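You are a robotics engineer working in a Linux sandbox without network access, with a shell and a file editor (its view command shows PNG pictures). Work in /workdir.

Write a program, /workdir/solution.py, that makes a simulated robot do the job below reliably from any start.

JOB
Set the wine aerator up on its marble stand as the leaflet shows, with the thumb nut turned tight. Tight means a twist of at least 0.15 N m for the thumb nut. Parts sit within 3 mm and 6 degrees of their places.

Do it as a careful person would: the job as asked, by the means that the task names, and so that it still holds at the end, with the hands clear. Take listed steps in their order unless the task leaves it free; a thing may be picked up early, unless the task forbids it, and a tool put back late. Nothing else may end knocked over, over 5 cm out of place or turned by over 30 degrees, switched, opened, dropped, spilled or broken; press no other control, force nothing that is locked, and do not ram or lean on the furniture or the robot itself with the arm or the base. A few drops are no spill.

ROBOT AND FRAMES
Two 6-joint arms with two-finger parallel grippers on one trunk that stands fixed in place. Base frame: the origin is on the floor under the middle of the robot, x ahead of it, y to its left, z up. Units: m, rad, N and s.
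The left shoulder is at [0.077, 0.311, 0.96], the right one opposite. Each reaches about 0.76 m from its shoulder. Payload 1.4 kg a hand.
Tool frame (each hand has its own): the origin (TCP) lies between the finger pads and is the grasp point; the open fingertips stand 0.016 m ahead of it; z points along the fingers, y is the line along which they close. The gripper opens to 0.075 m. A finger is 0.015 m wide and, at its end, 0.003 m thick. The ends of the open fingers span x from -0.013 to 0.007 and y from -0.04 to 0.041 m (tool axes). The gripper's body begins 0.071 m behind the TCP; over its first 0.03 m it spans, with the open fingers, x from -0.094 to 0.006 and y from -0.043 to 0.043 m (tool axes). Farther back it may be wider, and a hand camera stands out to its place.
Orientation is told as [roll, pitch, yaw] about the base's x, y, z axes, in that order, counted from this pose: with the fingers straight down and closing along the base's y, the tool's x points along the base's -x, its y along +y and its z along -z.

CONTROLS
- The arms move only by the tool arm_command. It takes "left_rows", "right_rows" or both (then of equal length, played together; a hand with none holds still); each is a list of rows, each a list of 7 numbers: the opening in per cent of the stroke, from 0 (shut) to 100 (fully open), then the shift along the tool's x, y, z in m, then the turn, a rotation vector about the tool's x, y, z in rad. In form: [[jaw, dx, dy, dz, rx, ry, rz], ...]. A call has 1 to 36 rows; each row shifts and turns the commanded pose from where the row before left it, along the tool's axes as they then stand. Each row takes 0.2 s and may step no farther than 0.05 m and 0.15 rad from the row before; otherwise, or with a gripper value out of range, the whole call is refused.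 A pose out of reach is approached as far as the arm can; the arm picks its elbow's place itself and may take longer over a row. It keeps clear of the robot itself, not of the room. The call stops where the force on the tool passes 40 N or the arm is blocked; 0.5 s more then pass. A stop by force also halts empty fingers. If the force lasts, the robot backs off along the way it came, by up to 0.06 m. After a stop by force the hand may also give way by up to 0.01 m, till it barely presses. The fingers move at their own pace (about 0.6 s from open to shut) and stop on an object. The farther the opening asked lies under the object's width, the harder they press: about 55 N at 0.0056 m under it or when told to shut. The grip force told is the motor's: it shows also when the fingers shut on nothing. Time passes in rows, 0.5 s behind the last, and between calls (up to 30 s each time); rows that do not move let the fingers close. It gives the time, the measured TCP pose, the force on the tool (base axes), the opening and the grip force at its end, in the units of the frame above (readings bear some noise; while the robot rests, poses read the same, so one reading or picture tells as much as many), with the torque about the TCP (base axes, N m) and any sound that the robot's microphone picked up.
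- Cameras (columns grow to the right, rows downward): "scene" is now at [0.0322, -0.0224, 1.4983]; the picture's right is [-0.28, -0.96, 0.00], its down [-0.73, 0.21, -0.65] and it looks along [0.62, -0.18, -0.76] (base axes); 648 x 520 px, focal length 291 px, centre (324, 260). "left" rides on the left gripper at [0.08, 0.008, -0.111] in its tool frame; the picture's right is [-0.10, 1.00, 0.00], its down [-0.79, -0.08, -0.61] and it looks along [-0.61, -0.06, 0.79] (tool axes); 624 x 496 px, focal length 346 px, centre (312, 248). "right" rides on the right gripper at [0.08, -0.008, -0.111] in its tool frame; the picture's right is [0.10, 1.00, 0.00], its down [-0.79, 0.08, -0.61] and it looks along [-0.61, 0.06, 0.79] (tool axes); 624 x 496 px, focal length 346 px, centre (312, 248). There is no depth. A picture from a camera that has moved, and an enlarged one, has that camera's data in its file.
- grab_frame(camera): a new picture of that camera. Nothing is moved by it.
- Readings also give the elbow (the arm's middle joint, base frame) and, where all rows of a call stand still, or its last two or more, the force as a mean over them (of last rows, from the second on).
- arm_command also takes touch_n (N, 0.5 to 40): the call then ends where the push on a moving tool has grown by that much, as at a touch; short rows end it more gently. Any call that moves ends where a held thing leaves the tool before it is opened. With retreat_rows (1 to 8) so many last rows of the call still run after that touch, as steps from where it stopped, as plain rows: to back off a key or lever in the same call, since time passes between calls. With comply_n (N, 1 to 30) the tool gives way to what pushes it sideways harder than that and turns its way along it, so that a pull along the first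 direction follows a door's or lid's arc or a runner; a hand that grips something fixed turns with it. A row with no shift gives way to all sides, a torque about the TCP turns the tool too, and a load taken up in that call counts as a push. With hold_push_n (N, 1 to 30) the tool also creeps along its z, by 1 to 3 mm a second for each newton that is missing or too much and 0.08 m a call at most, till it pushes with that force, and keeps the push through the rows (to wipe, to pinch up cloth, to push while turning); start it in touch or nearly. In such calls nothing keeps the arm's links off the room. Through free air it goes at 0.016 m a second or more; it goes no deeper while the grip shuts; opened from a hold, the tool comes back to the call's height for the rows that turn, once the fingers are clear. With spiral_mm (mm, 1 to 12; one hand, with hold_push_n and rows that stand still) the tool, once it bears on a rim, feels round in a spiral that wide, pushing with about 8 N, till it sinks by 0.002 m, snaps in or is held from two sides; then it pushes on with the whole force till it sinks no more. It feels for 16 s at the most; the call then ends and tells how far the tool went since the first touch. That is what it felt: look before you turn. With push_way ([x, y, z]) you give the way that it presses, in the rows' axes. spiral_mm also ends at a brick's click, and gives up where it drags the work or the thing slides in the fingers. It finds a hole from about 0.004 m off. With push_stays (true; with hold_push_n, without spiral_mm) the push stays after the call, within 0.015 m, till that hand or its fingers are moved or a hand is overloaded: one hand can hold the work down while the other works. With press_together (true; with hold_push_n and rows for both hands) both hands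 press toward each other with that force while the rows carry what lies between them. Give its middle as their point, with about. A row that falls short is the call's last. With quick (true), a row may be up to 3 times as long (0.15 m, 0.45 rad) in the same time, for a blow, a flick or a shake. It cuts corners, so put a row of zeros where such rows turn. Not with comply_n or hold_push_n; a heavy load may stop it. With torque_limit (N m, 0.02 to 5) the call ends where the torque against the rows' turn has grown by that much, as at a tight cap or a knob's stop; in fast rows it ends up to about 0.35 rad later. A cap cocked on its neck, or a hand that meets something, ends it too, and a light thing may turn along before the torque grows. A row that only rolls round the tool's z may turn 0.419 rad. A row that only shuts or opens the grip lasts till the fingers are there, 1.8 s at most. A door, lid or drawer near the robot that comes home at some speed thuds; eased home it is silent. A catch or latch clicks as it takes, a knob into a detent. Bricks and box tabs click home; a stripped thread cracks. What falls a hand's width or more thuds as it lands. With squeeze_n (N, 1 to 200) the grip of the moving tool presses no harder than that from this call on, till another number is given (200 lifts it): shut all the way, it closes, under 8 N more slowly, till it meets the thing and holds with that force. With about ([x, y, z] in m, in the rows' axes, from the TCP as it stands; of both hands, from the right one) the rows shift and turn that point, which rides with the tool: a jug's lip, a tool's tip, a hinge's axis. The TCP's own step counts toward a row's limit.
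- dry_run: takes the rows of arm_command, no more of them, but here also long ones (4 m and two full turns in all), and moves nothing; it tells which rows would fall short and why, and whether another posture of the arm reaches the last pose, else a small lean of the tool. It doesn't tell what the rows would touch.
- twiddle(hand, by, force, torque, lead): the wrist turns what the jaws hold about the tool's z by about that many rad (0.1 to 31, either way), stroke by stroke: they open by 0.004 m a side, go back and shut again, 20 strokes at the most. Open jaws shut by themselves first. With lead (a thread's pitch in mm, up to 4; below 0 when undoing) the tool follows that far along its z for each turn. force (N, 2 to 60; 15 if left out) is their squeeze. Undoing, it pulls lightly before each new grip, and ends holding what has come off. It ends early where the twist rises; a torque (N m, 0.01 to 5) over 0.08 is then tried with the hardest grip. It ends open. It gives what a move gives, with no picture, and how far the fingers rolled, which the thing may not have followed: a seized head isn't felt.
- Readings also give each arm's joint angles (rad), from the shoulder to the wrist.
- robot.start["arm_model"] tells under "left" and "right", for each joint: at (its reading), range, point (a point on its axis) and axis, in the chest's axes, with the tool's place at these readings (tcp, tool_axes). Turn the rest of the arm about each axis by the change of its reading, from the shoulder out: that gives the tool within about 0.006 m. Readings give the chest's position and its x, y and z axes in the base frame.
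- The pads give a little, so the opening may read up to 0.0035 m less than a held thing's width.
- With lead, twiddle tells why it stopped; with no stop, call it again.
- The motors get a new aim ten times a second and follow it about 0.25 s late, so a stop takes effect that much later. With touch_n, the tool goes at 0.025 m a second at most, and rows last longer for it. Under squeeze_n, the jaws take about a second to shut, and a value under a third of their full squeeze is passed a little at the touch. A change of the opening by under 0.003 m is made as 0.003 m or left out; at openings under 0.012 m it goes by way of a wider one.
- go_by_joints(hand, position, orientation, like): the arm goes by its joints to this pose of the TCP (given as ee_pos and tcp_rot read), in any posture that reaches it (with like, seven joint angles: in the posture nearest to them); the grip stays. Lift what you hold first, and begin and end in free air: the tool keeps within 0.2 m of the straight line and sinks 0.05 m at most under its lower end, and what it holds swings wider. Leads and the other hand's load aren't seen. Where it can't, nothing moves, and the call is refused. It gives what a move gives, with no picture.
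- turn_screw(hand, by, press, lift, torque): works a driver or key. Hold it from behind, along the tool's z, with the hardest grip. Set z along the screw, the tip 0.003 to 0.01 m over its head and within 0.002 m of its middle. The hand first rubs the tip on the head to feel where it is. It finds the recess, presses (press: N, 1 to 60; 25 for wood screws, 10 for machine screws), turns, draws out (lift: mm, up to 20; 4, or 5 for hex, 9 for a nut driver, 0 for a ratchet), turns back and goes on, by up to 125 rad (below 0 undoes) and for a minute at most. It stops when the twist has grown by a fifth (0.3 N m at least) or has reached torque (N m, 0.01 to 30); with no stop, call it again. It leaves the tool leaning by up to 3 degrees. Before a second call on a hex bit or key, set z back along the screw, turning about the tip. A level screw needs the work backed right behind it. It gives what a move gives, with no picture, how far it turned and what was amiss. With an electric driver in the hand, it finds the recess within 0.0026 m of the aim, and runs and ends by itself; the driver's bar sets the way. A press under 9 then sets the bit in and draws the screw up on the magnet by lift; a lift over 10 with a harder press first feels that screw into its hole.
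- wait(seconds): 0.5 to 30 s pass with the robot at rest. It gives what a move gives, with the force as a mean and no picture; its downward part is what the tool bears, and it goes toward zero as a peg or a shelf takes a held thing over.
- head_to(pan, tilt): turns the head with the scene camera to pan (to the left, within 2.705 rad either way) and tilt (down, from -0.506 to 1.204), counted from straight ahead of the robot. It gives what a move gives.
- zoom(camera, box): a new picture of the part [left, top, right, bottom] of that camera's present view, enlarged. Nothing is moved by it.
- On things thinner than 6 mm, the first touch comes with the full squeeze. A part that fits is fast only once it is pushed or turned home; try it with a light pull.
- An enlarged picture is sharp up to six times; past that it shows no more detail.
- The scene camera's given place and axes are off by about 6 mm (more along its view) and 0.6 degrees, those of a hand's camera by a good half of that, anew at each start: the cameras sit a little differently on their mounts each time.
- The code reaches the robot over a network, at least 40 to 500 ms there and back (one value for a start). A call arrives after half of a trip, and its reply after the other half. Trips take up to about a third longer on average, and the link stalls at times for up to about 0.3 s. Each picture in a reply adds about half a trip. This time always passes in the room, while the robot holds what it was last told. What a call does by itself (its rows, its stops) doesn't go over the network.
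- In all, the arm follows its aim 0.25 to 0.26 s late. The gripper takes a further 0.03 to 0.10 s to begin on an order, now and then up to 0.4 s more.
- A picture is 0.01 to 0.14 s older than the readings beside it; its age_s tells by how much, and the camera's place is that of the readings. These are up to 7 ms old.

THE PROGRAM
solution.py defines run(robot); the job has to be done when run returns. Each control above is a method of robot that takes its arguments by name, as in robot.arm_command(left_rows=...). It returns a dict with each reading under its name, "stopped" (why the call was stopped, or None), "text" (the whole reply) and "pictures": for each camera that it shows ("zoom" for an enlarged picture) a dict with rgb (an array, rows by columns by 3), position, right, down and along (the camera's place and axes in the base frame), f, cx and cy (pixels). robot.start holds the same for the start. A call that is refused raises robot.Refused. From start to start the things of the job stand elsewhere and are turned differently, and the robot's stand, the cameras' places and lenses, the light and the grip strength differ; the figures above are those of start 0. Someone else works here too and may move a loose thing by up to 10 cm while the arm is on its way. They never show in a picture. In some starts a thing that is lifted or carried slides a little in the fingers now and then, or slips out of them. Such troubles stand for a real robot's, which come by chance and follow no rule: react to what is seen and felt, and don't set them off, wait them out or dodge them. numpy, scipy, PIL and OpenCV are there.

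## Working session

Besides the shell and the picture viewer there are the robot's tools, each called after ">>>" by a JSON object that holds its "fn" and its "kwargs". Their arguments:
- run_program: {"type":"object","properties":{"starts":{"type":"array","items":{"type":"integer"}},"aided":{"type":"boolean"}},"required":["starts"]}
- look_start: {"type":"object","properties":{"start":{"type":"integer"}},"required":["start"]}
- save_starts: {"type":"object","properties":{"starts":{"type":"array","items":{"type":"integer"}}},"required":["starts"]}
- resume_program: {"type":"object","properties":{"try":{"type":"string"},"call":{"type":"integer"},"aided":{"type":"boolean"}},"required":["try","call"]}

Start 0 reads:
time_s: 0.0
left_ee_pos: [0.26, 0.4591, 1.0016]
left_tcp_rot: [0.009, 0.0, 0.004]
left_force: [0.1, -0.2, -0.2]
left_torque: [0.02, -0.01, 0.02]
left_finger_gap: 0.0749
left_gripper_force: 0.1
left_joint angles: [-0.574, 0.072, 0.0, 1.667, 1.4, 1.578, -0.571]
left_elbow: [0.093, 0.3211, 1.223]
right_ee_pos: [0.2588, -0.4603, 1.0016]
right_tcp_rot: [-0.009, 0.0, -0.005]
right_force: [0.3, -1.0, 1.4]
right_torque: [-0.04, 0.0, 0.01]
right_finger_gap: 0.0749
right_gripper_force: 0.1
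right_joint angles: [-0.579, 0.07, 0.0, 1.667, 1.398, 1.578, -0.574]
right_elbow: [0.092, -0.3208, 1.2231]
chest position: [-0.0001, 0.0, 0.96]
chest axes: [[1.0, -0.0002, 0.0], [0.0002, 1.0, 0.0], [0.0, 0.0, 1.0]]
head pan, tilt: [-0.279, 0.864]
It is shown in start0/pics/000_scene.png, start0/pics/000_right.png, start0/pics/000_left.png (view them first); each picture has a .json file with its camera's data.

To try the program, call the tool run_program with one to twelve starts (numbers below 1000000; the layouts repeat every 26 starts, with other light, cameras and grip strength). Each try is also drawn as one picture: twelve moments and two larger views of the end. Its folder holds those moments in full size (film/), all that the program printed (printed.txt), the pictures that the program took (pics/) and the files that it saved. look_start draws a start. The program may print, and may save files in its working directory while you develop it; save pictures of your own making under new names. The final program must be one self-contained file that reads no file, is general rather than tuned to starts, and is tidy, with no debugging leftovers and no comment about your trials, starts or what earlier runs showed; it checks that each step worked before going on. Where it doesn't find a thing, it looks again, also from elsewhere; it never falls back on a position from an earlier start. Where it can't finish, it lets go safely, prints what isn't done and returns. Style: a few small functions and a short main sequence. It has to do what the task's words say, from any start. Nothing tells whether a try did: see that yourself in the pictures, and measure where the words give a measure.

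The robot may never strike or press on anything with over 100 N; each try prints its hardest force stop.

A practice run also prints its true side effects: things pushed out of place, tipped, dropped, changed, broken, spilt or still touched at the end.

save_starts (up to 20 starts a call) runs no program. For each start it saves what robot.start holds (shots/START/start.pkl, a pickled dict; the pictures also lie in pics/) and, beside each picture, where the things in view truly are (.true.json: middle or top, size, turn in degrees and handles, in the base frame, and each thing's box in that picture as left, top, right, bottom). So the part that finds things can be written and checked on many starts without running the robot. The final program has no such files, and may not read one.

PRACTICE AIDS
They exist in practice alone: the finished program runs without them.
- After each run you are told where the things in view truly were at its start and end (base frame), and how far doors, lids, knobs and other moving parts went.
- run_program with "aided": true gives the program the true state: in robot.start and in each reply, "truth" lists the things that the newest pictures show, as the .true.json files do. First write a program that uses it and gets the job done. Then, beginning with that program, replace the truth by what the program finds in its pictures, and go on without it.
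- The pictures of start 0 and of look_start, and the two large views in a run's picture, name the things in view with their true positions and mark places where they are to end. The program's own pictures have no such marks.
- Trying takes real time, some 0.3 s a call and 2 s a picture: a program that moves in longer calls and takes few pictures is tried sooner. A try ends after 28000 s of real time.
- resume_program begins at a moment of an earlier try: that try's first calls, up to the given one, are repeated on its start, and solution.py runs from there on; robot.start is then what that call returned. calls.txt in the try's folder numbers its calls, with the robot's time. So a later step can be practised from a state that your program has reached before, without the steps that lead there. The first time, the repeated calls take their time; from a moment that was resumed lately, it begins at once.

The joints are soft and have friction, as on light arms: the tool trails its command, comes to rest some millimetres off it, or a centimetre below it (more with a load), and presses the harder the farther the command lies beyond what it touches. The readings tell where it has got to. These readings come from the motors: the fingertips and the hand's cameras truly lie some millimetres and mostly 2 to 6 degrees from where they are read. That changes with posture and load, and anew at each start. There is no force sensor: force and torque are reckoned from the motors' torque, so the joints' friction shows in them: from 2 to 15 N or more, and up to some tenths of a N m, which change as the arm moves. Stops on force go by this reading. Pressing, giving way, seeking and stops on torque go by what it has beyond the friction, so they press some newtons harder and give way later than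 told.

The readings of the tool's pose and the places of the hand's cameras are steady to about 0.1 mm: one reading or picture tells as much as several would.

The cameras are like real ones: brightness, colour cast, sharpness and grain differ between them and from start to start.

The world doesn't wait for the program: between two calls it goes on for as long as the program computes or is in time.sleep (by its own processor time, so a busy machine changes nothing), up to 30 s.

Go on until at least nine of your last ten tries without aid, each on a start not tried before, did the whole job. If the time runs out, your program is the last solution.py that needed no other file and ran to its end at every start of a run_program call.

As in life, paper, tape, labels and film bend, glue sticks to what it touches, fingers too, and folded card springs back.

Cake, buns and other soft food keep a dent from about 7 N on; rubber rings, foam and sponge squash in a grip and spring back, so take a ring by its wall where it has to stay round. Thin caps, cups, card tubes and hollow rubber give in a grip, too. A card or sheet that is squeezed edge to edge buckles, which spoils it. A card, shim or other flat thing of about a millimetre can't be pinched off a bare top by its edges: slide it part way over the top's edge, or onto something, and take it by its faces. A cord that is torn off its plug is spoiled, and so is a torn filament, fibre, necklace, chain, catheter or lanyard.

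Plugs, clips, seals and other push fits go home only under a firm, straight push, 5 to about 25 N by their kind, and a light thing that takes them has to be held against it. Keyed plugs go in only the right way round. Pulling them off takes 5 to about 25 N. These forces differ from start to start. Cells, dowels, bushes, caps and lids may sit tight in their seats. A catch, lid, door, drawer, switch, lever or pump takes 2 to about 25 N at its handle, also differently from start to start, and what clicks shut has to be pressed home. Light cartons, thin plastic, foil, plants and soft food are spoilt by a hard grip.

```bash
cd /workdir; ls -laR . | head -50; cat start0/pics/*.json; nproc; free -g; python3 -c "import numpy, scipy, cv2, PIL; print(numpy.__version__, scipy.__version__, cv2.__version__, PIL.__version__)"; python3 --version
```

```text
.:
total 16
drwxr-xr-x  4 agent agent 4096 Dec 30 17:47 .
drwxr-xr-x 22 root  root  4096 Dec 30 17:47 ..
drwxr-xr-x  2 agent agent 4096 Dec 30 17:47 pics
drwxr-xr-x  3 agent agent 4096 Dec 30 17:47 start0

./pics:
total 8
drwxr-xr-x 2 agent agent 4096 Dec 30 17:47 .
drwxr-xr-x 4 agent agent 4096 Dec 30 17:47 ..

./start0:
total 12
drwxr-xr-x 3 agent agent 4096 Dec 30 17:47 .
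drwxr-xr-x 4 agent agent 4096 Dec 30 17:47 ..
drwxr-xr-x 2 agent agent 4096 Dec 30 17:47 pics

./start0/pics:
total 1368
drwxr-xr-x 2 agent agent   4096 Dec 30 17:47 .
drwxr-xr-x 3 agent agent   4096 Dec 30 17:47 ..
-rw-r--r-- 1 agent agent    199 Jan  1  1970 000_left.json
-rw-r--r-- 1 agent agent 399106 Jan  1  1970 000_left.png
-rw-r--r-- 1 agent agent    199 Jan  1  1970 000_right.json
-rw-r--r-- 1 agent agent 376340 Jan  1  1970 000_right.png
-rw-r--r-- 1 agent agent    200 Jan  1  1970 000_scene.json
-rw-r--r-- 1 agent agent 600562 Jan  1  1970 000_scene.png
{"position": [0.1793, 0.4664, 1.1124], "right": [0.0941, 0.9956, 0.0072], "down": [0.7883, -0.0788, 0.6102], "along": [0.6081, -0.0517, -0.7922], "f": 346.1, "cx": 312.0, "cy": 248.0, "age_s": 0.036}{"position": [0.1788, -0.467, 1.1116], "right": [-0.0923, 0.9957, -0.0102], "down": [0.7877, 0.0792, 0.6109], "along": [0.6091, 0.0484, -0.7916], "f": 346.1, "cx": 312.0, "cy": 248.0, "age_s": 0.033}{"position": [0.0322, -0.0224, 1.4983], "right": [-0.2754, -0.9613, 0.0], "down": [-0.7309, 0.2094, -0.6495], "along": [0.6244, -0.1789, -0.7603], "f": 291.0, "cx": 324.0, "cy": 260.0, "age_s": 0.025}2
               total        used        free      shared  buff/cache   available
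Mem:               3           0           3           0           0           3
Swap:              0           0           0
2.3.5 1.16.1 4.12.0 12.3.0
Python 3.13.15
```

View /workdir/start0/pics/000_scene.png

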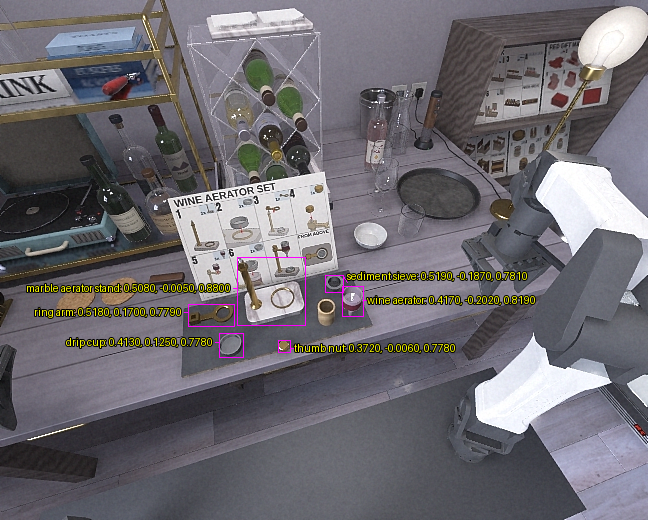

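View /workdir/start0/pics/000_right.png

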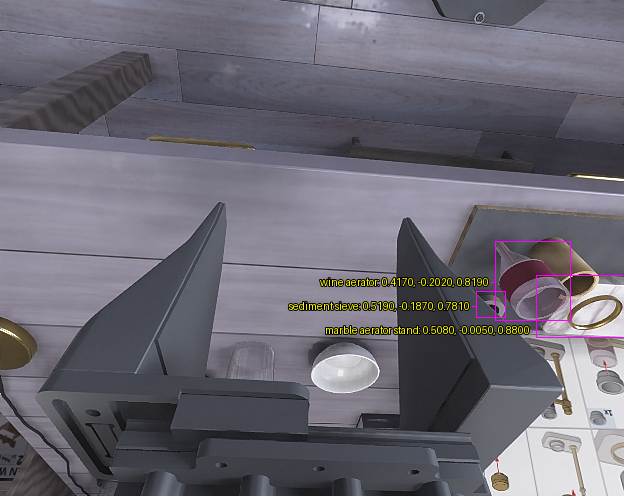

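View /workdir/start0/pics/000_left.png

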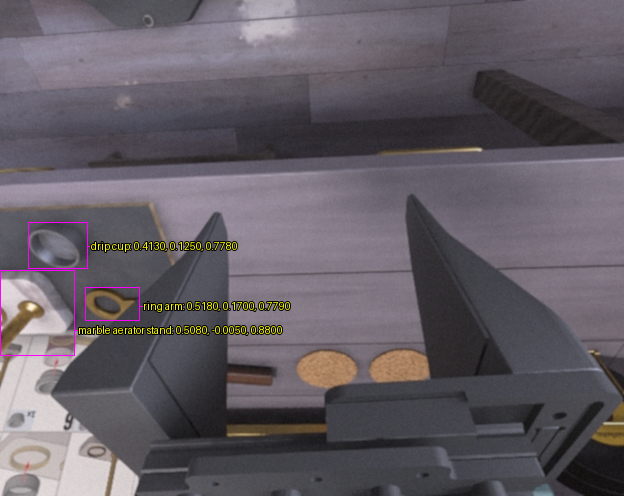

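```bash
cd /workdir; cat > solution.py <<'EOF'
import pickle, numpy as np
from PIL import Image
def run(robot):
    print({k:v for k,v in robot.start.items() if k not in ('pictures',)})
    for i,box in enumerate([[165,165,345,310],[170,185,260,257],[250,175,340,247],[175,240,265,312],[250,225,340,297],[180,250,380,380],[230,250,320,330],[300,265,380,335],[180,290,300,365]]):
        r=robot.zoom(camera='scene',box=box)
        print(r['text'])
        print({k:v for k,v in r['pictures']['zoom'].items() if k!='rgb'}, r['pictures']['zoom']['rgb'].shape)
EOF
```

```text
(no output)
```

>>> {"fn": "run_program", "kwargs": {"starts": [0], "aided": true}}

```text
start 0: the program ran to its end; ended at 5 s after 9 calls; force stops 0; side effects: none; picture: runs/001_start0/film.png
truly, at the start (base frame, m): marble aerator stand middle [0.508, -0.005, 0.88], turned -90.0 degrees; drip cup middle [0.413, 0.125, 0.778], turned -90.0 degrees; ring arm middle [0.518, 0.17, 0.779], turned -90.0 degrees; wine aerator middle [0.417, -0.202, 0.819], turned 158.0 degrees; sediment sieve middle [0.519, -0.187, 0.781], turned 6.0 degrees; thumb nut middle [0.372, -0.006, 0.778], turned 147.0 degrees
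truly, at the end (base frame, m): marble aerator stand middle [0.508, -0.005, 0.88], turned -90.0 degrees; drip cup middle [0.413, 0.125, 0.778], turned -90.0 degrees; ring arm middle [0.518, 0.17, 0.779], turned -90.0 degrees; wine aerator middle [0.417, -0.202, 0.819], turned 158.0 degrees; sediment sieve middle [0.519, -0.187, 0.781], turned 6.0 degrees; thumb nut middle [0.372, -0.006, 0.778], turned 147.0 degrees
, 'along': array([ 0.6245, -0.1787, -0.7603]), 'f': 1043.6, 'cx': 571.4, 'cy': 340.7, 'age_s': 0.035} (520, 648, 3)
7.20 times; it has an f, cx and cy of its own
{'position': array([ 0.0322, -0.0224,  1.4983]), 'right': array([-0.2752, -0.9614,  0.    ]), 'down': array([-0.731 ,  0.2092, -0.6495]), 'along': array([ 0.6244, -0.1787, -0.7603]), 'f': 2095.1, 'cx': 1108.8, 'cy': 540.8, 'age_s': 0.043} (520, 648, 3)
7.20 times; it has an f, cx and cy of its own
{'position': array([ 0.0322, -0.0224,  1.4983]), 'right': array([-0.2752, -0.9614,  0.    ]), 'down': array([-0.731 ,  0.2092, -0.6495]), 'along': array([ 0.6244, -0.1787, -0.7603]), 'f': 2095.1, 'cx': 532.8, 'cy': 612.8, 'age_s': 0.044} (520, 648, 3)
7.20 times; it has an f, cx and cy of its own
{'position': array([ 0.0322, -0.0224,  1.4983]), 'right': array([-0.2752, -0.9614,  0.    ]), 'down': array([-0.731 ,  0.2092, -0.6495]), 'along': array([ 0.6244, -0.1787, -0.7603]), 'f': 2095.1, 'cx': 1072.8, 'cy': 144.8, 'age_s': 0.022} (520, 648, 3)
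7.20 times; it has an f, cx and cy of its own
{'position': array([ 0.0322, -0.0224,  1.4983]), 'right': array([-0.2752, -0.9614,  0.    ]), 'down': array([-0.731 ,  0.2092, -0.6495]), 'along': array([ 0.6244, -0.1787, -0.7603]), 'f': 2095.1, 'cx': 532.8, 'cy': 252.8, 'age_s': 0.023} (520, 648, 3)
3.24 times; it has an f, cx and cy of its own
{'position': array([ 0.0322, -0.0224,  1.4983]), 'right': array([-0.2752, -0.9614,  0.    ]), 'down': array([-0.731 ,  0.2092, -0.6495]), 'along': array([ 0.6244, -0.1787, -0.7603]), 'f': 942.8, 'cx': 466.6, 'cy': 81.8, 'age_s': 0.024} (520, 648, 3)
6.50 times; it has an f, cx and cy of its own
{'position': array([ 0.0322, -0.0224,  1.4983]), 'right': array([-0.2752, -0.9614,  0.    ]), 'down': array([-0.731 ,  0.2092, -0.6495]), 'along': array([ 0.6244, -0.1787, -0.7603]), 'f': 1891.4, 'cx': 642.5, 'cy': 65.0, 'age_s': 0.035} (520, 648, 3)
7.43 times; it has an f, cx and cy of its own
{'position': array([ 0.0322, -0.0224,  1.4983]), 'right': array([-0.2752, -0.9614,  0.    ]), 'down': array([-0.731 ,  0.2092, -0.6495]), 'along': array([ 0.6244, -0.1787, -0.7603]), 'f': 2161.6, 'cx': 205.1, 'cy': -37.1, 'age_s': 0.036} (520, 648, 3)
5.40 times; it has an f, cx and cy of its own
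{'position': array([ 0.0322, -0.0224,  1.4983]), 'right': array([-0.2752, -0.9614,  0.    ]), 'down': array([-0.731 ,  0.2092, -0.6495]), 'along': array([ 0.6244, -0.1787, -0.7603]), 'f': 1571.4, 'cx': 777.6, 'cy': -104.5, 'age_s': 0.037} (520, 648, 3)
```

>>> {"fn": "save_starts", "kwargs": {"starts": [0,1,2,3,4,5,6,7,8,9,10,11,12]}}

```text
shots/0: start.pkl, pics/000_scene.true.json, pics/000_right.true.json, pics/000_left.true.json
shots/1: start.pkl, pics/000_scene.true.json, pics/000_right.true.json, pics/000_left.true.json
shots/2: start.pkl, pics/000_scene.true.json, pics/000_right.true.json, pics/000_left.true.json
shots/3: start.pkl, pics/000_scene.true.json, pics/000_right.true.json, pics/000_left.true.json
shots/4: start.pkl, pics/000_scene.true.json, pics/000_right.true.json, pics/000_left.true.json
shots/5: start.pkl, pics/000_scene.true.json, pics/000_right.true.json, pics/000_left.true.json
shots/6: start.pkl, pics/000_scene.true.json, pics/000_right.true.json, pics/000_left.true.json
shots/7: start.pkl, pics/000_scene.true.json, pics/000_right.true.json, pics/000_left.true.json
shots/8: start.pkl, pics/000_scene.true.json, pics/000_right.true.json, pics/000_left.true.json
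shots/9: start.pkl, pics/000_scene.true.json, pics/000_right.true.json, pics/000_left.true.json
shots/10: start.pkl, pics/000_scene.true.json, pics/000_right.true.json, pics/000_left.true.json
shots/11: start.pkl, pics/000_scene.true.json, pics/000_right.true.json, pics/000_left.true.json
shots/12: start.pkl, pics/000_scene.true.json, pics/000_right.true.json, pics/000_left.true.json
```

```bash
cd /workdir; ls -R runs/001_start0 | head -60; head -c 7000 runs/001_start0/printed.txt; cat shots/0/pics/000_scene.true.json
```

```text
runs/001_start0:
calls.txt
film
film.png
pics
printed.txt
solution.py

runs/001_start0/film:
00_0s.png
01_0s.png
02_0s.png
03_0s.png
04_0s.png
05_0s.png
06_5s.png
07_5s.png
08_5s.png
09_5s.png
10_5s.png
11_5s.png

runs/001_start0/pics:
000_left.json
000_left.png
000_right.json
000_right.png
000_scene.json
000_scene.png
001_zoom.json
001_zoom.png
002_zoom.json
002_zoom.png
003_zoom.json
003_zoom.png
004_zoom.json
004_zoom.png
005_zoom.json
005_zoom.png
006_zoom.json
006_zoom.png
007_zoom.json
007_zoom.png
008_zoom.json
008_zoom.png
009_zoom.json
009_zoom.png
{'stopped': None, 'text': 'time_s: 0.0\nleft_ee_pos: [0.26, 0.4591, 1.0016]\nleft_tcp_rot: [0.009, 0.0, 0.004]\nleft_force: [0.1, -0.2, -0.2]\nleft_torque: [0.02, -0.01, 0.02]\nleft_finger_gap: 0.0749\nleft_gripper_force: 0.1\nleft_joint angles: [-0.574, 0.072, 0.0, 1.667, 1.4, 1.578, -0.571]\nleft_elbow: [0.093, 0.3211, 1.223]\nright_ee_pos: [0.2588, -0.4603, 1.0016]\nright_tcp_rot: [-0.009, 0.0, -0.005]\nright_force: [0.3, -1.0, 1.4]\nright_torque: [-0.04, 0.0, 0.01]\nright_finger_gap: 0.0749\nright_gripper_force: 0.1\nright_joint angles: [-0.579, 0.07, 0.0, 1.667, 1.398, 1.578, -0.574]\nright_elbow: [0.092, -0.3208, 1.2231]\nchest position: [-0.0001, 0.0, 0.96]\nchest axes: [[1.0, -0.0002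, 0.0], [0.0002, 1.0, 0.0], [0.0, 0.0, 1.0]]\nhead pan, tilt: [-0.279, 0.864]', 'time_s': 0.0, 'left_ee_pos': [0.26, 0.4591, 1.0016], 'left_tcp_rot': [0.009, 0.0, 0.004], 'left_force': [0.1, -0.2, -0.2], 'left_torque': [0.02, -0.01, 0.02], 'left_finger_gap': 0.0749, 'left_gripper_force': 0.1, 'left_joint angles': [-0.574, 0.072, 0.0, 1.667, 1.4, 1.578, -0.571], 'left_elbow': [0.093, 0.3211, 1.223], 'right_ee_pos': [0.2588, -0.4603, 1.0016], 'right_tcp_rot': [-0.009, 0.0, -0.005], 'right_force': [0.3, -1.0, 1.4], 'right_torque': [-0.04, 0.0, 0.01], 'right_finger_gap': 0.0749, 'right_gripper_force': 0.1, 'right_joint angles': [-0.579, 0.07, 0.0, 1.667, 1.398, 1.578, -0.574], 'right_elbow': [0.092, -0.3208, 1.2231], 'chest position': [-0.0001, 0.0, 0.96], 'chest axes': [[1.0, -0.0002, 0.0], [0.0002, 1.0, 0.0], [0.0, 0.0, 1.0]], 'head pan, tilt': [-0.279, 0.864], 'truth': [{'name': 'marble aerator stand', 'centre': [0.508, -0.005, 0.88], 'size': [0.16, 0.104, 0.221], 'yaw': -90.0, 'tilt': 0, 'foot_top_z': [0.769, 0.99]}, {'name': 'drip cup', 'centre': [0.413, 0.125, 0.778], 'size': [0.057, 0.057, 0.018], 'yaw': -90.0, 'tilt': 0, 'foot_top_z': [0.769, 0.787]}, {'name': 'ring arm', 'centre': [0.518, 0.17, 0.779], 'size': [0.116, 0.056, 0.02], 'yaw': -90.0, 'tilt': 0, 'foot_top_z': [0.769, 0.789]}, {'name': 'wine aerator', 'centre': [0.417, -0.202, 0.819], 'size': [0.052, 0.052, 0.1], 'yaw': 158.0, 'tilt': 0, 'foot_top_z': [0.769, 0.869]}, {'name': 'sediment sieve', 'centre': [0.519, -0.187, 0.781], 'size': [0.053, 0.053, 0.024], 'yaw': 6.0, 'tilt': 0, 'foot_top_z': [0.769, 0.793]}, {'name': 'thumb nut', 'centre': [0.372, -0.006, 0.778], 'size': [0.028, 0.028, 0.018], 'yaw': 147.0, 'tilt': 0, 'foot_top_z': [0.769, 0.787]}], 'arm_model': {'left': {'at': [-0.57456, 0.07086, 0.0,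 1.66661, 1.40028, 1.57813, -0.57072], 'range': [[-2.58309, 3.01942], [-1.53589, 2.05949], [0.0, 0.0], [0.03491, 3.05433], [-1.53589, 1.53589], [0.03491, 3.10669], [-2.05949, 2.05949]], 'point': [[0.06, 0.3, -0.0409], [0.0768, 0.3108, 0.0], [0.0768, 0.3108, 0.0], [0.0925, 0.321, 0.2633], [0.3037, 0.4577, 0.2819], [0.3371, 0.4794, 0.208], [0.3039, 0.4582, 0.1726]], 'axis': [[0.0, 0.0, -1.0], [-0.5435, 0.8394, 0.0], [0.0, 0.0, 0.0], [-0.5435, 0.8394, 0.0], [-0.5435, 0.8394, 0.0], [0.8394, 0.5434, 0.0038], [0.0007, -0.0082, 1.0]], 'slides': [False, False, False, False, False, False, False], 'tcp': [0.2598, 0.4591, 0.0416], 'tool_axes': [[-1.0, -0.0038, 0.0007], [-0.0038, 1.0, 0.0082], [-0.0007, 0.0082, -1.0]]}, 'right': {'at': [-0.5791, 0.06981, 0.0, 1.66766, 1.39853, 1.57865, -0.57421], 'range': [[-2.58309, 3.01942], [-1.53589, 2.05949], [0.0, 0.0], [0.03491, 3.05433], [-1.53589, 1.53589], [0.03491, 3.10669], [-2.05949, 2.05949]], 'point': [[0.06, -0.3, -0.0409], [0.0768, -0.3109, 0.0], [0.0768, -0.3109, 0.0], [0.0922, -0.321, 0.2634], [0.3027, -0.4587, 0.2819], [0.3361, -0.4805, 0.2081], [0.3031, -0.4593, 0.1726]], 'axis': [[0.0, 0.0, 1.0], [0.5473, 0.837, 0.0], [0.0, 0.0, 0.0], [0.5473, 0.837, 0.0], [0.5473, 0.837, 0.0], [-0.8369, 0.5473, -0.0056], [0.0004, -0.0096, -1.0]], 'slides': [False, False, False, False, False, False, False], 'tcp': [0.2591, -0.4603, 0.0416], 'tool_axes': [[-1.0, 0.0049, -0.0005], [0.0049, 0.9999, -0.0096], [0.0004, -0.0096, -1.0]]}}}
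3.59 times; it has an f, cx and cy of its own
{'position': array([ 0.0322, -0.0224,  1.4983]), 'right': array([-0.2752, -0.9614,  0.    ]), 'down': array([-0.731 ,  0.2092, -0.6495]), 'along': array([ 0.6245, -0.1787, -0.7603]), 'f': 1043.6, 'cx': 571.4, 'cy': 340.7, 'age_s': 0.035} (520, 648, 3)
7.20 times; it has an f, cx and cy of its own
{'position': array([ 0.0322, -0.0224,  1.4983]), 'right': array([-0.2752, -0.9614,  0.    ]), 'down': array([-0.731 ,  0.2092, -0.6495]), 'along': array([ 0.6244, -0.1787, -0.7603]), 'f': 2095.1, 'cx': 1108.8, 'cy': 540.8, 'age_s': 0.043} (520, 648, 3)
7.20 times; it has an f, cx and cy of its own
{'position': array([ 0.0322, -0.0224,  1.4983]), 'right': array([-0.2752, -0.9614,  0.    ]), 'down': array([-0.731 ,  0.2092, -0.6495]), 'along': array([ 0.6244, -0.1787, -0.7603]), 'f': 2095.1, 'cx': 532.8, 'cy': 612.8, 'age_s': 0.044} (520, 648, 3)
7.20 times; it has an f, cx and cy of its own
{'position': array([ 0.0322, -0.0224,  1.4983]), 'right': array([-0.2752, -0.9614,  0.    ]), 'down': array([-0.731 ,  0.2092, -0.6495]), 'along': array([ 0.6244, -0.1787, -0.7603]), 'f': 2095.1, 'cx': 1072.8, 'cy': 144.8, 'age_s': 0.022} (520, 648, 3)
7.20 times; it has an f, cx and cy of its own
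{'position': array([ 0.0322, -0.0224,  1.4983]), 'right': array([-0.2752, -0.9614,  0.    ]), 'down': array([-0.731 ,  0.2092, -0.6495]), 'along': array([ 0.6244, -0.1787, -0.7603]), 'f': 2095.1, 'cx': 532.8, 'cy': 252.8, 'age_s': 0.023} (520, 648, 3)
3.24 times; it has an f, cx and cy of its own
{'position': array([ 0.0322, -0.0224,  1.4983]), 'right': array([-0.2752, -0.9614,  0.    ]), 'down': array([-0.731 ,  0.2092, -0.6495]), 'along': array([ 0.6244, -0.1787, -0.7603]), 'f': 942.8, 'cx': 466.6, 'cy': 81.8, 'age_s': 0.024} (520, 648, 3)
6.50 times; it has an f, cx and cy of its own
{'position': array([ 0.0322, -0.0224,  1.4983]), 'right': array([-0.2752, -0.9614,  0.    ]), 'down': array([-0.731 ,  0.2092, -0.6495]), 'along': array([ 0.6244, -0.1787, -0.7603]), 'f': 1891.4, 'cx': 642.5, 'cy': 65.0, 'age_s': 0.035} (520, 648, 3)
7.43 times; it has an f, cx and cy of its own
{'position': array([ 0.0322, -0.0224,  1.4983]), 'right': array([-0.2752, -0.9614,  0.    ]), 'down': array([-0.731 ,  0.2092, -0.6495]), 'along': array([ 0.6244, -0.1787, -0.7603]), 'f': 2161.6, 'cx': 205.1, 'cy': -37.1, 'age_s': 0.036} (520, 648, 3)
5.40 times; it has an f, cx and cy of its own
{'position': array([ 0.0322, -0.0224,  1.4983]), 'right': array([-0.2752, -0.9614,  0.    ]), 'down': array([-0.731 ,  0.2092, -0.6495]), 'along': array([ 0.6244, -0.1787, -0.7603]), 'f': 1571.4, 'cx': 777.6, 'cy': -104.5, 'age_s': 0.037} (520, 648, 3)
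{"time_s": 0.0, "things": [{"name": "marble aerator stand", "centre": [0.508, -0.005, 0.88], "size": [0.16, 0.104, 0.221], "yaw": -90.0, "tilt": 0, "foot_top_z": [0.769, 0.99], "box": [237, 257, 305, 325]}, {"name": "drip cup", "centre": [0.413, 0.125, 0.778], "size": [0.057, 0.057, 0.018], "yaw": -90.0, "tilt": 0, "foot_top_z": [0.769, 0.787], "box": [219, 333, 243, 357]}, {"name": "ring arm", "centre": [0.518, 0.17, 0.779], "size": [0.116, 0.056, 0.02], "yaw": -90.0, "tilt": 0, "foot_top_z": [0.769, 0.789], "box": [188, 304, 234, 326]}, {"name": "wine aerator", "centre": [0.417, -0.202, 0.819], "size": [0.052, 0.052, 0.1], "yaw": 158.0, "tilt": 0, "foot_top_z": [0.769, 0.869], "box": [342, 286, 363, 316]}, {"name": "sediment sieve", "centre": [0.519, -0.187, 0.781], "size": [0.053, 0.053, 0.024], "yaw": 6.0, "tilt": 0, "foot_top_z": [0.769, 0.793], "box": [325, 275, 343, 292]}, {"name": "thumb nut", "centre": [0.372, -0.006, 0.778], "size": [0.028, 0.028, 0.018], "yaw": 147.0, "tilt": 0, "foot_top_z": [0.769, 0.787], "box": [278, 340, 290, 352]}]}
```

View /workdir/runs/001_start0/film.png

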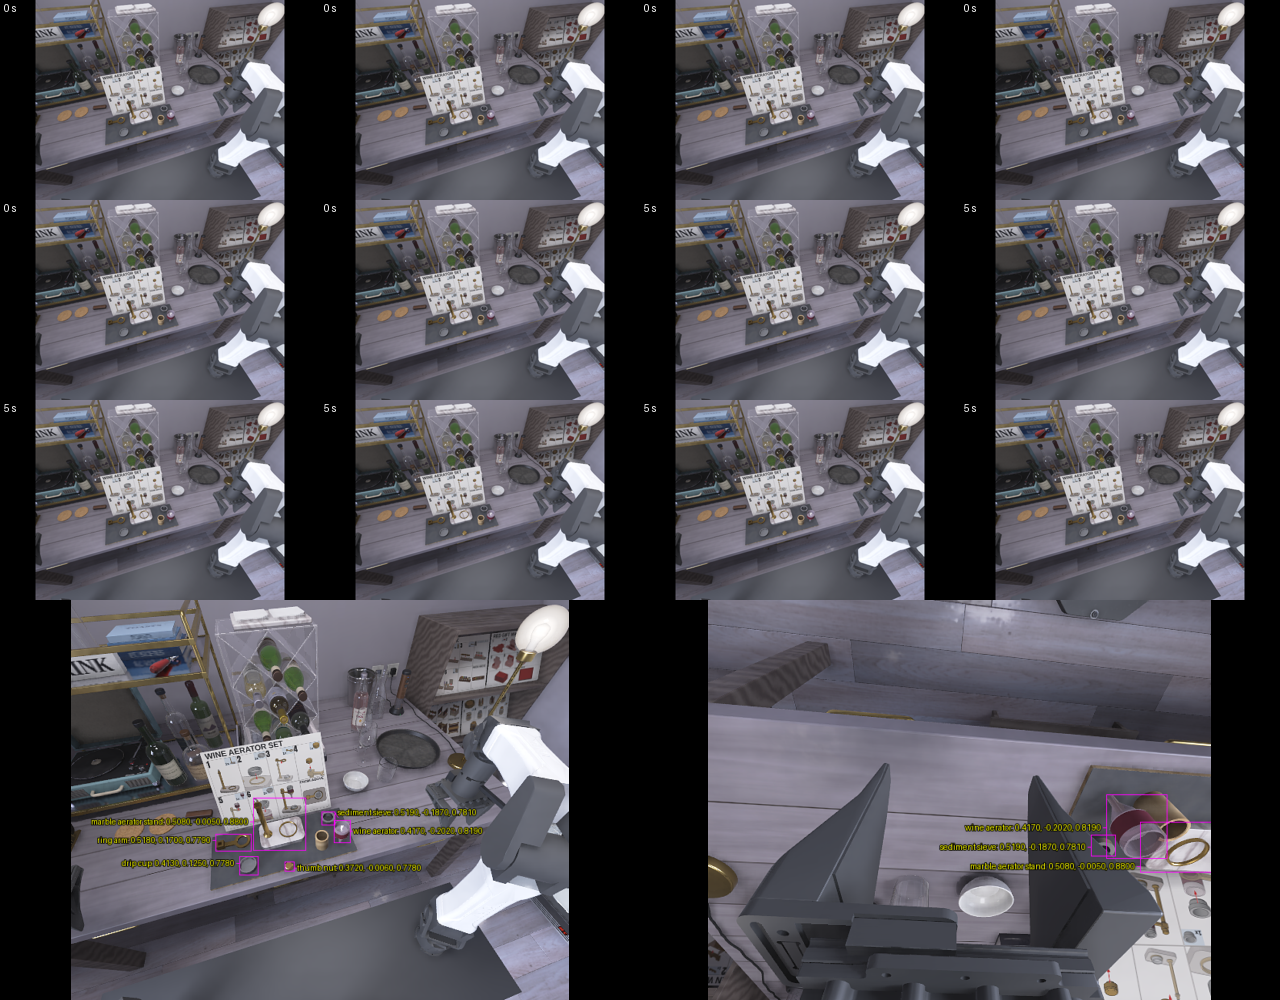

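View /workdir/runs/001_start0/pics/001_zoom.png

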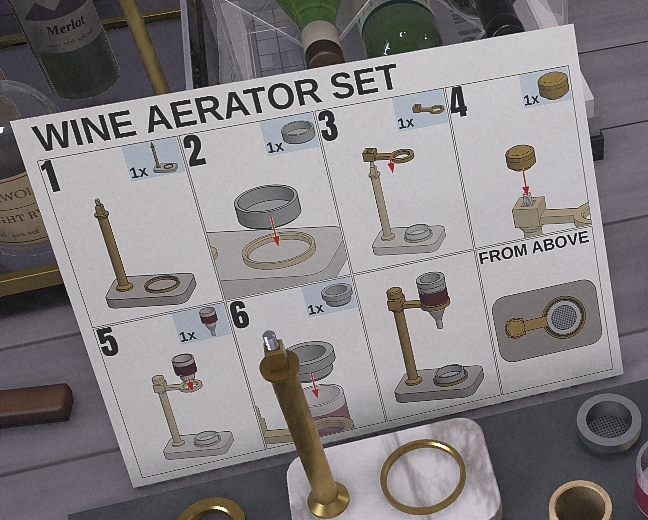

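```bash
cd /workdir; mkdir -p tmp; cat > mont.py <<'EOF'
import sys
from PIL import Image, ImageDraw
def mont(files,out,cols=2,scale=1.0,label=True):
    ims=[Image.open(f).convert('RGB') if isinstance(f,str) else Image.fromarray(f) for f in files]
    w=int(max(i.width for i in ims)*scale);h=int(max(i.height for i in ims)*scale)
    rows=(len(ims)+cols-1)//cols
    M=Image.new('RGB',(w*cols,h*rows))
    for k,i in enumerate(ims):
        i=i.resize((int(i.width*scale),int(i.height*scale)),Image.LANCZOS)
        if label and isinstance(files[k],str):
            ImageDraw.Draw(i).text((3,3),'/'.join(files[k].split('/')[-3:]),fill=(255,255,0))
        M.paste(i,((k%cols)*w,(k//cols)*h))
    M.save(out)
if __name__=='__main__':
    mont(sys.argv[4:],sys.argv[1],int(sys.argv[2]),float(sys.argv[3]))
EOF
python3 mont.py tmp/a.png 2 1 runs/001_start0/pics/00{2,3,4,5}_zoom.png; python3 mont.py tmp/b.png 2 1 runs/001_start0/pics/00{6,7,8,9}_zoom.png
```

```text
(no output)
```

View /workdir/tmp/a.png

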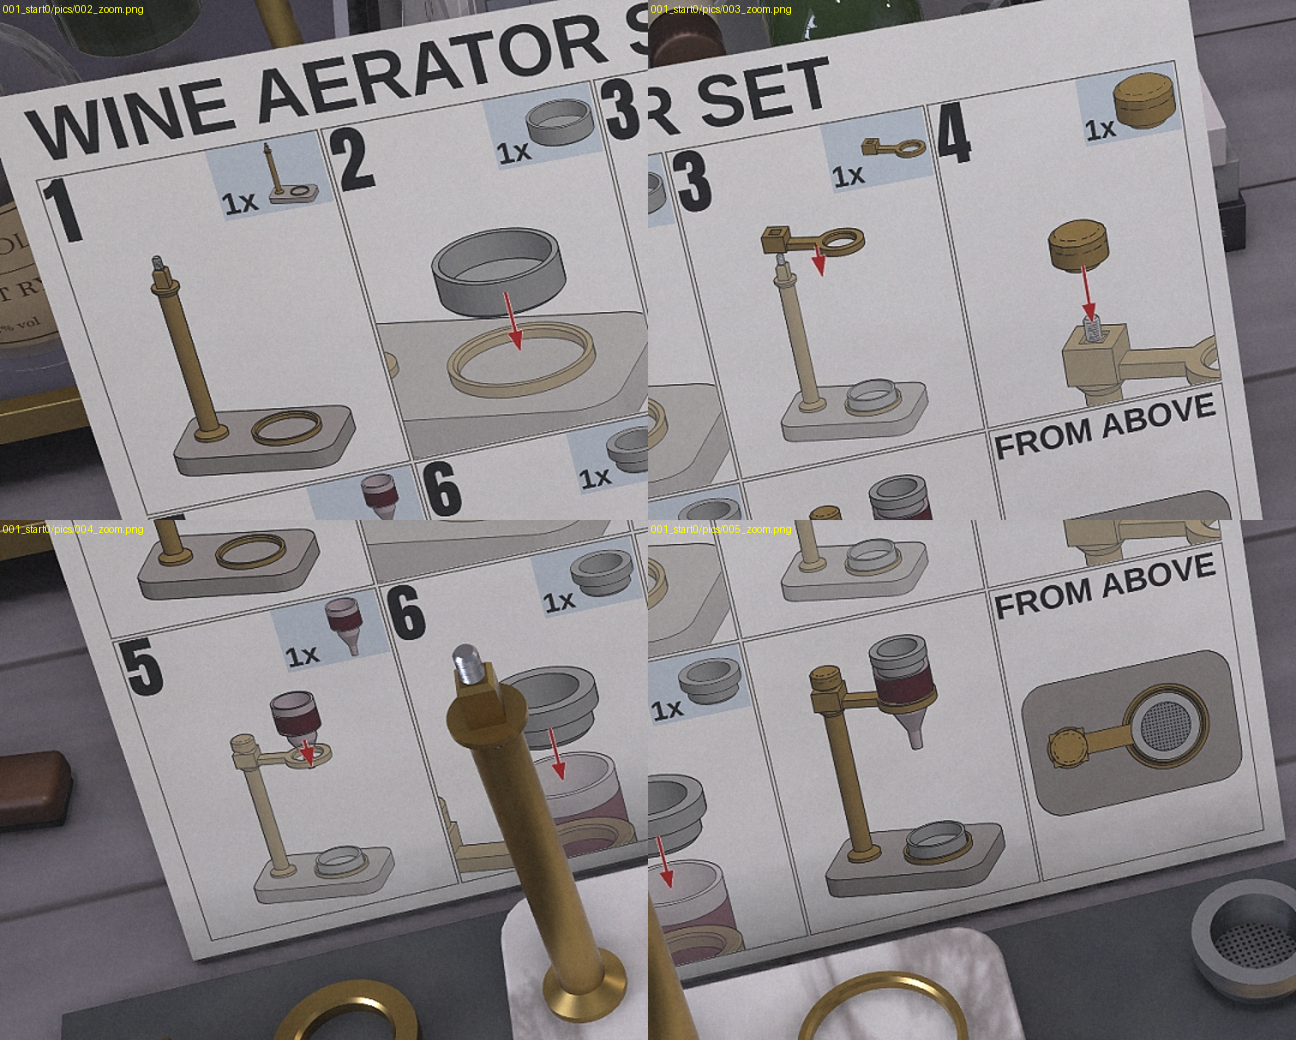

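View /workdir/tmp/b.png

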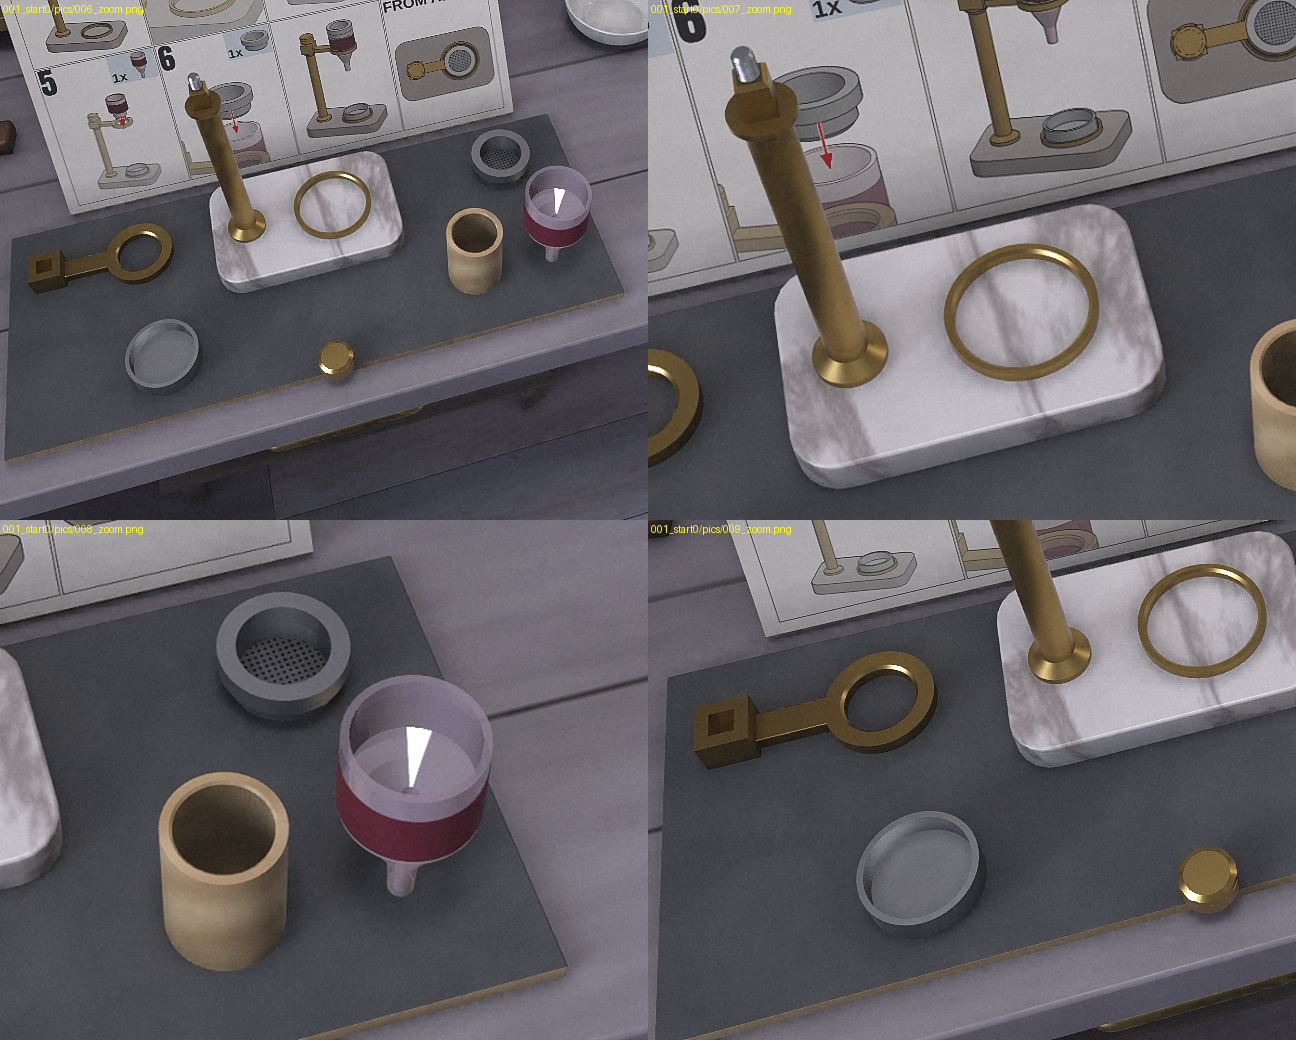

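```bash
cd /workdir; python3 - <<'EOF'
import json,pickle
from PIL import Image
import numpy as np
from mont import mont
ims=[]
for s in range(13):
    t=json.load(open(f'shots/{s}/pics/000_scene.true.json'))
    st=pickle.load(open(f'shots/{s}/start.pkl','rb'))
    print(s, st['head pan, tilt'], st['chest position'], st['chest axes'][0], st['left_ee_pos'], st['right_ee_pos'], st['pictures']['scene']['f'], st['pictures']['left']['f'],st['pictures']['right']['f'])
    for o in t['things']: print('   ',o['name'][:12].ljust(12),o['centre'],o['size'],o['yaw'],o['tilt'])
    b=np.array([o['box'] for o in t['things']])
    cx=(b[:,0].min()+b[:,2].max())//2; cy=(b[:,1].min()+b[:,3].max())//2-10
    im=Image.fromarray(st['pictures']['scene']['rgb']).crop((cx-130,cy-95,cx+130,cy+95)).resize((520,380),Image.LANCZOS)
    ims.append(np.array(im))
mont(ims[1:],'tmp/a.png',3)
EOF
```

```text
0 [-0.279, 0.864] [-0.0001, 0.0, 0.96] [1.0, -0.0002, 0.0] [0.26, 0.4591, 1.0016] [0.2588, -0.4603, 1.0016] 291.0 346.1 346.1
    marble aerat [0.508, -0.005, 0.88] [0.16, 0.104, 0.221] -90.0 0
    drip cup     [0.413, 0.125, 0.778] [0.057, 0.057, 0.018] -90.0 0
    ring arm     [0.518, 0.17, 0.779] [0.116, 0.056, 0.02] -90.0 0
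    wine aerator [0.417, -0.202, 0.819] [0.052, 0.052, 0.1] 158.0 0
    sediment sie [0.519, -0.187, 0.781] [0.053, 0.053, 0.024] 6.0 0
    thumb nut    [0.372, -0.006, 0.778] [0.028, 0.028, 0.018] 147.0 0
1 [-0.204, 1.042] [0.0, 0.0, 0.9599] [1.0, 0.0, 0.0] [0.2836, 0.1781, 1.003] [0.2717, -0.4454, 1.0012] 251.2 346.1 346.1
    marble aerat [0.458, 0.045, 0.88] [0.16, 0.104, 0.221] -90.0 0
    drip cup     [0.363, 0.175, 0.778] [0.057, 0.057, 0.018] -90.0 0
    ring arm     [0.468, 0.22, 0.779] [0.116, 0.056, 0.02] -90.0 0
    wine aerator [0.423, -0.083, 0.819] [0.052, 0.052, 0.1] -113.0 0
    sediment sie [0.364, -0.206, 0.78] [0.053, 0.053, 0.024] 53.0 28
    thumb nut    [0.307, 0.108, 0.772] [0.028, 0.028, 0.018] 19.0 41
    black work b [0.418, 0.05, 0.796] [0.5, 0.2, 0.072] -90.0 0
    aerator leaf [0.628, 0.04, 0.893] [0.42, 0.193, 0.265] -90.0 0
    tumbler      [0.63, -0.46, 0.806] [0.08, 0.078, 0.092] -90.0 0
    dip dish     [0.62, -0.31, 0.78] [0.11, 0.107, 0.04] -90.0 0
2 [0.086, 1.019] [-0.0, -0.0002, 0.96] [1.0, 0.0004, 0.0] [0.2652, 0.0705, 1.0032] [0.3067, -0.1349, 1.0032] 322.1 346.1 346.1
    marble aerat [0.469, -0.033, 0.88] [0.16, 0.104, 0.221] -45.0 0
    drip cup     [0.362, 0.088, 0.778] [0.057, 0.057, 0.018] 89.0 0
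    ring arm     [0.336, 0.193, 0.779] [0.116, 0.056, 0.02] 46.0 0
    wine aerator [0.378, -0.085, 0.819] [0.052, 0.052, 0.1] 66.0 0
    sediment sie [0.609, -0.225, 0.781] [0.053, 0.053, 0.024] -87.0 0
    thumb nut    [0.257, 0.052, 0.778] [0.028, 0.028, 0.018] -45.0 0
    black work b [0.437, -0.058, 0.796] [0.5, 0.2, 0.072] -45.0 0
    record brush [0.382, 0.311, 0.771] [0.1, 0.03, 0.022] -53.0 0
    aerator leaf [0.592, 0.083, 0.893] [0.42, 0.193, 0.265] -45.0 0
    coaster      [0.283, 0.41, 0.763] [0.1, 0.1, 0.006] -35.0 0Traceback (most recent call last):
  File "<stdin>", line 11, in <module>
KeyError: 'box'
```

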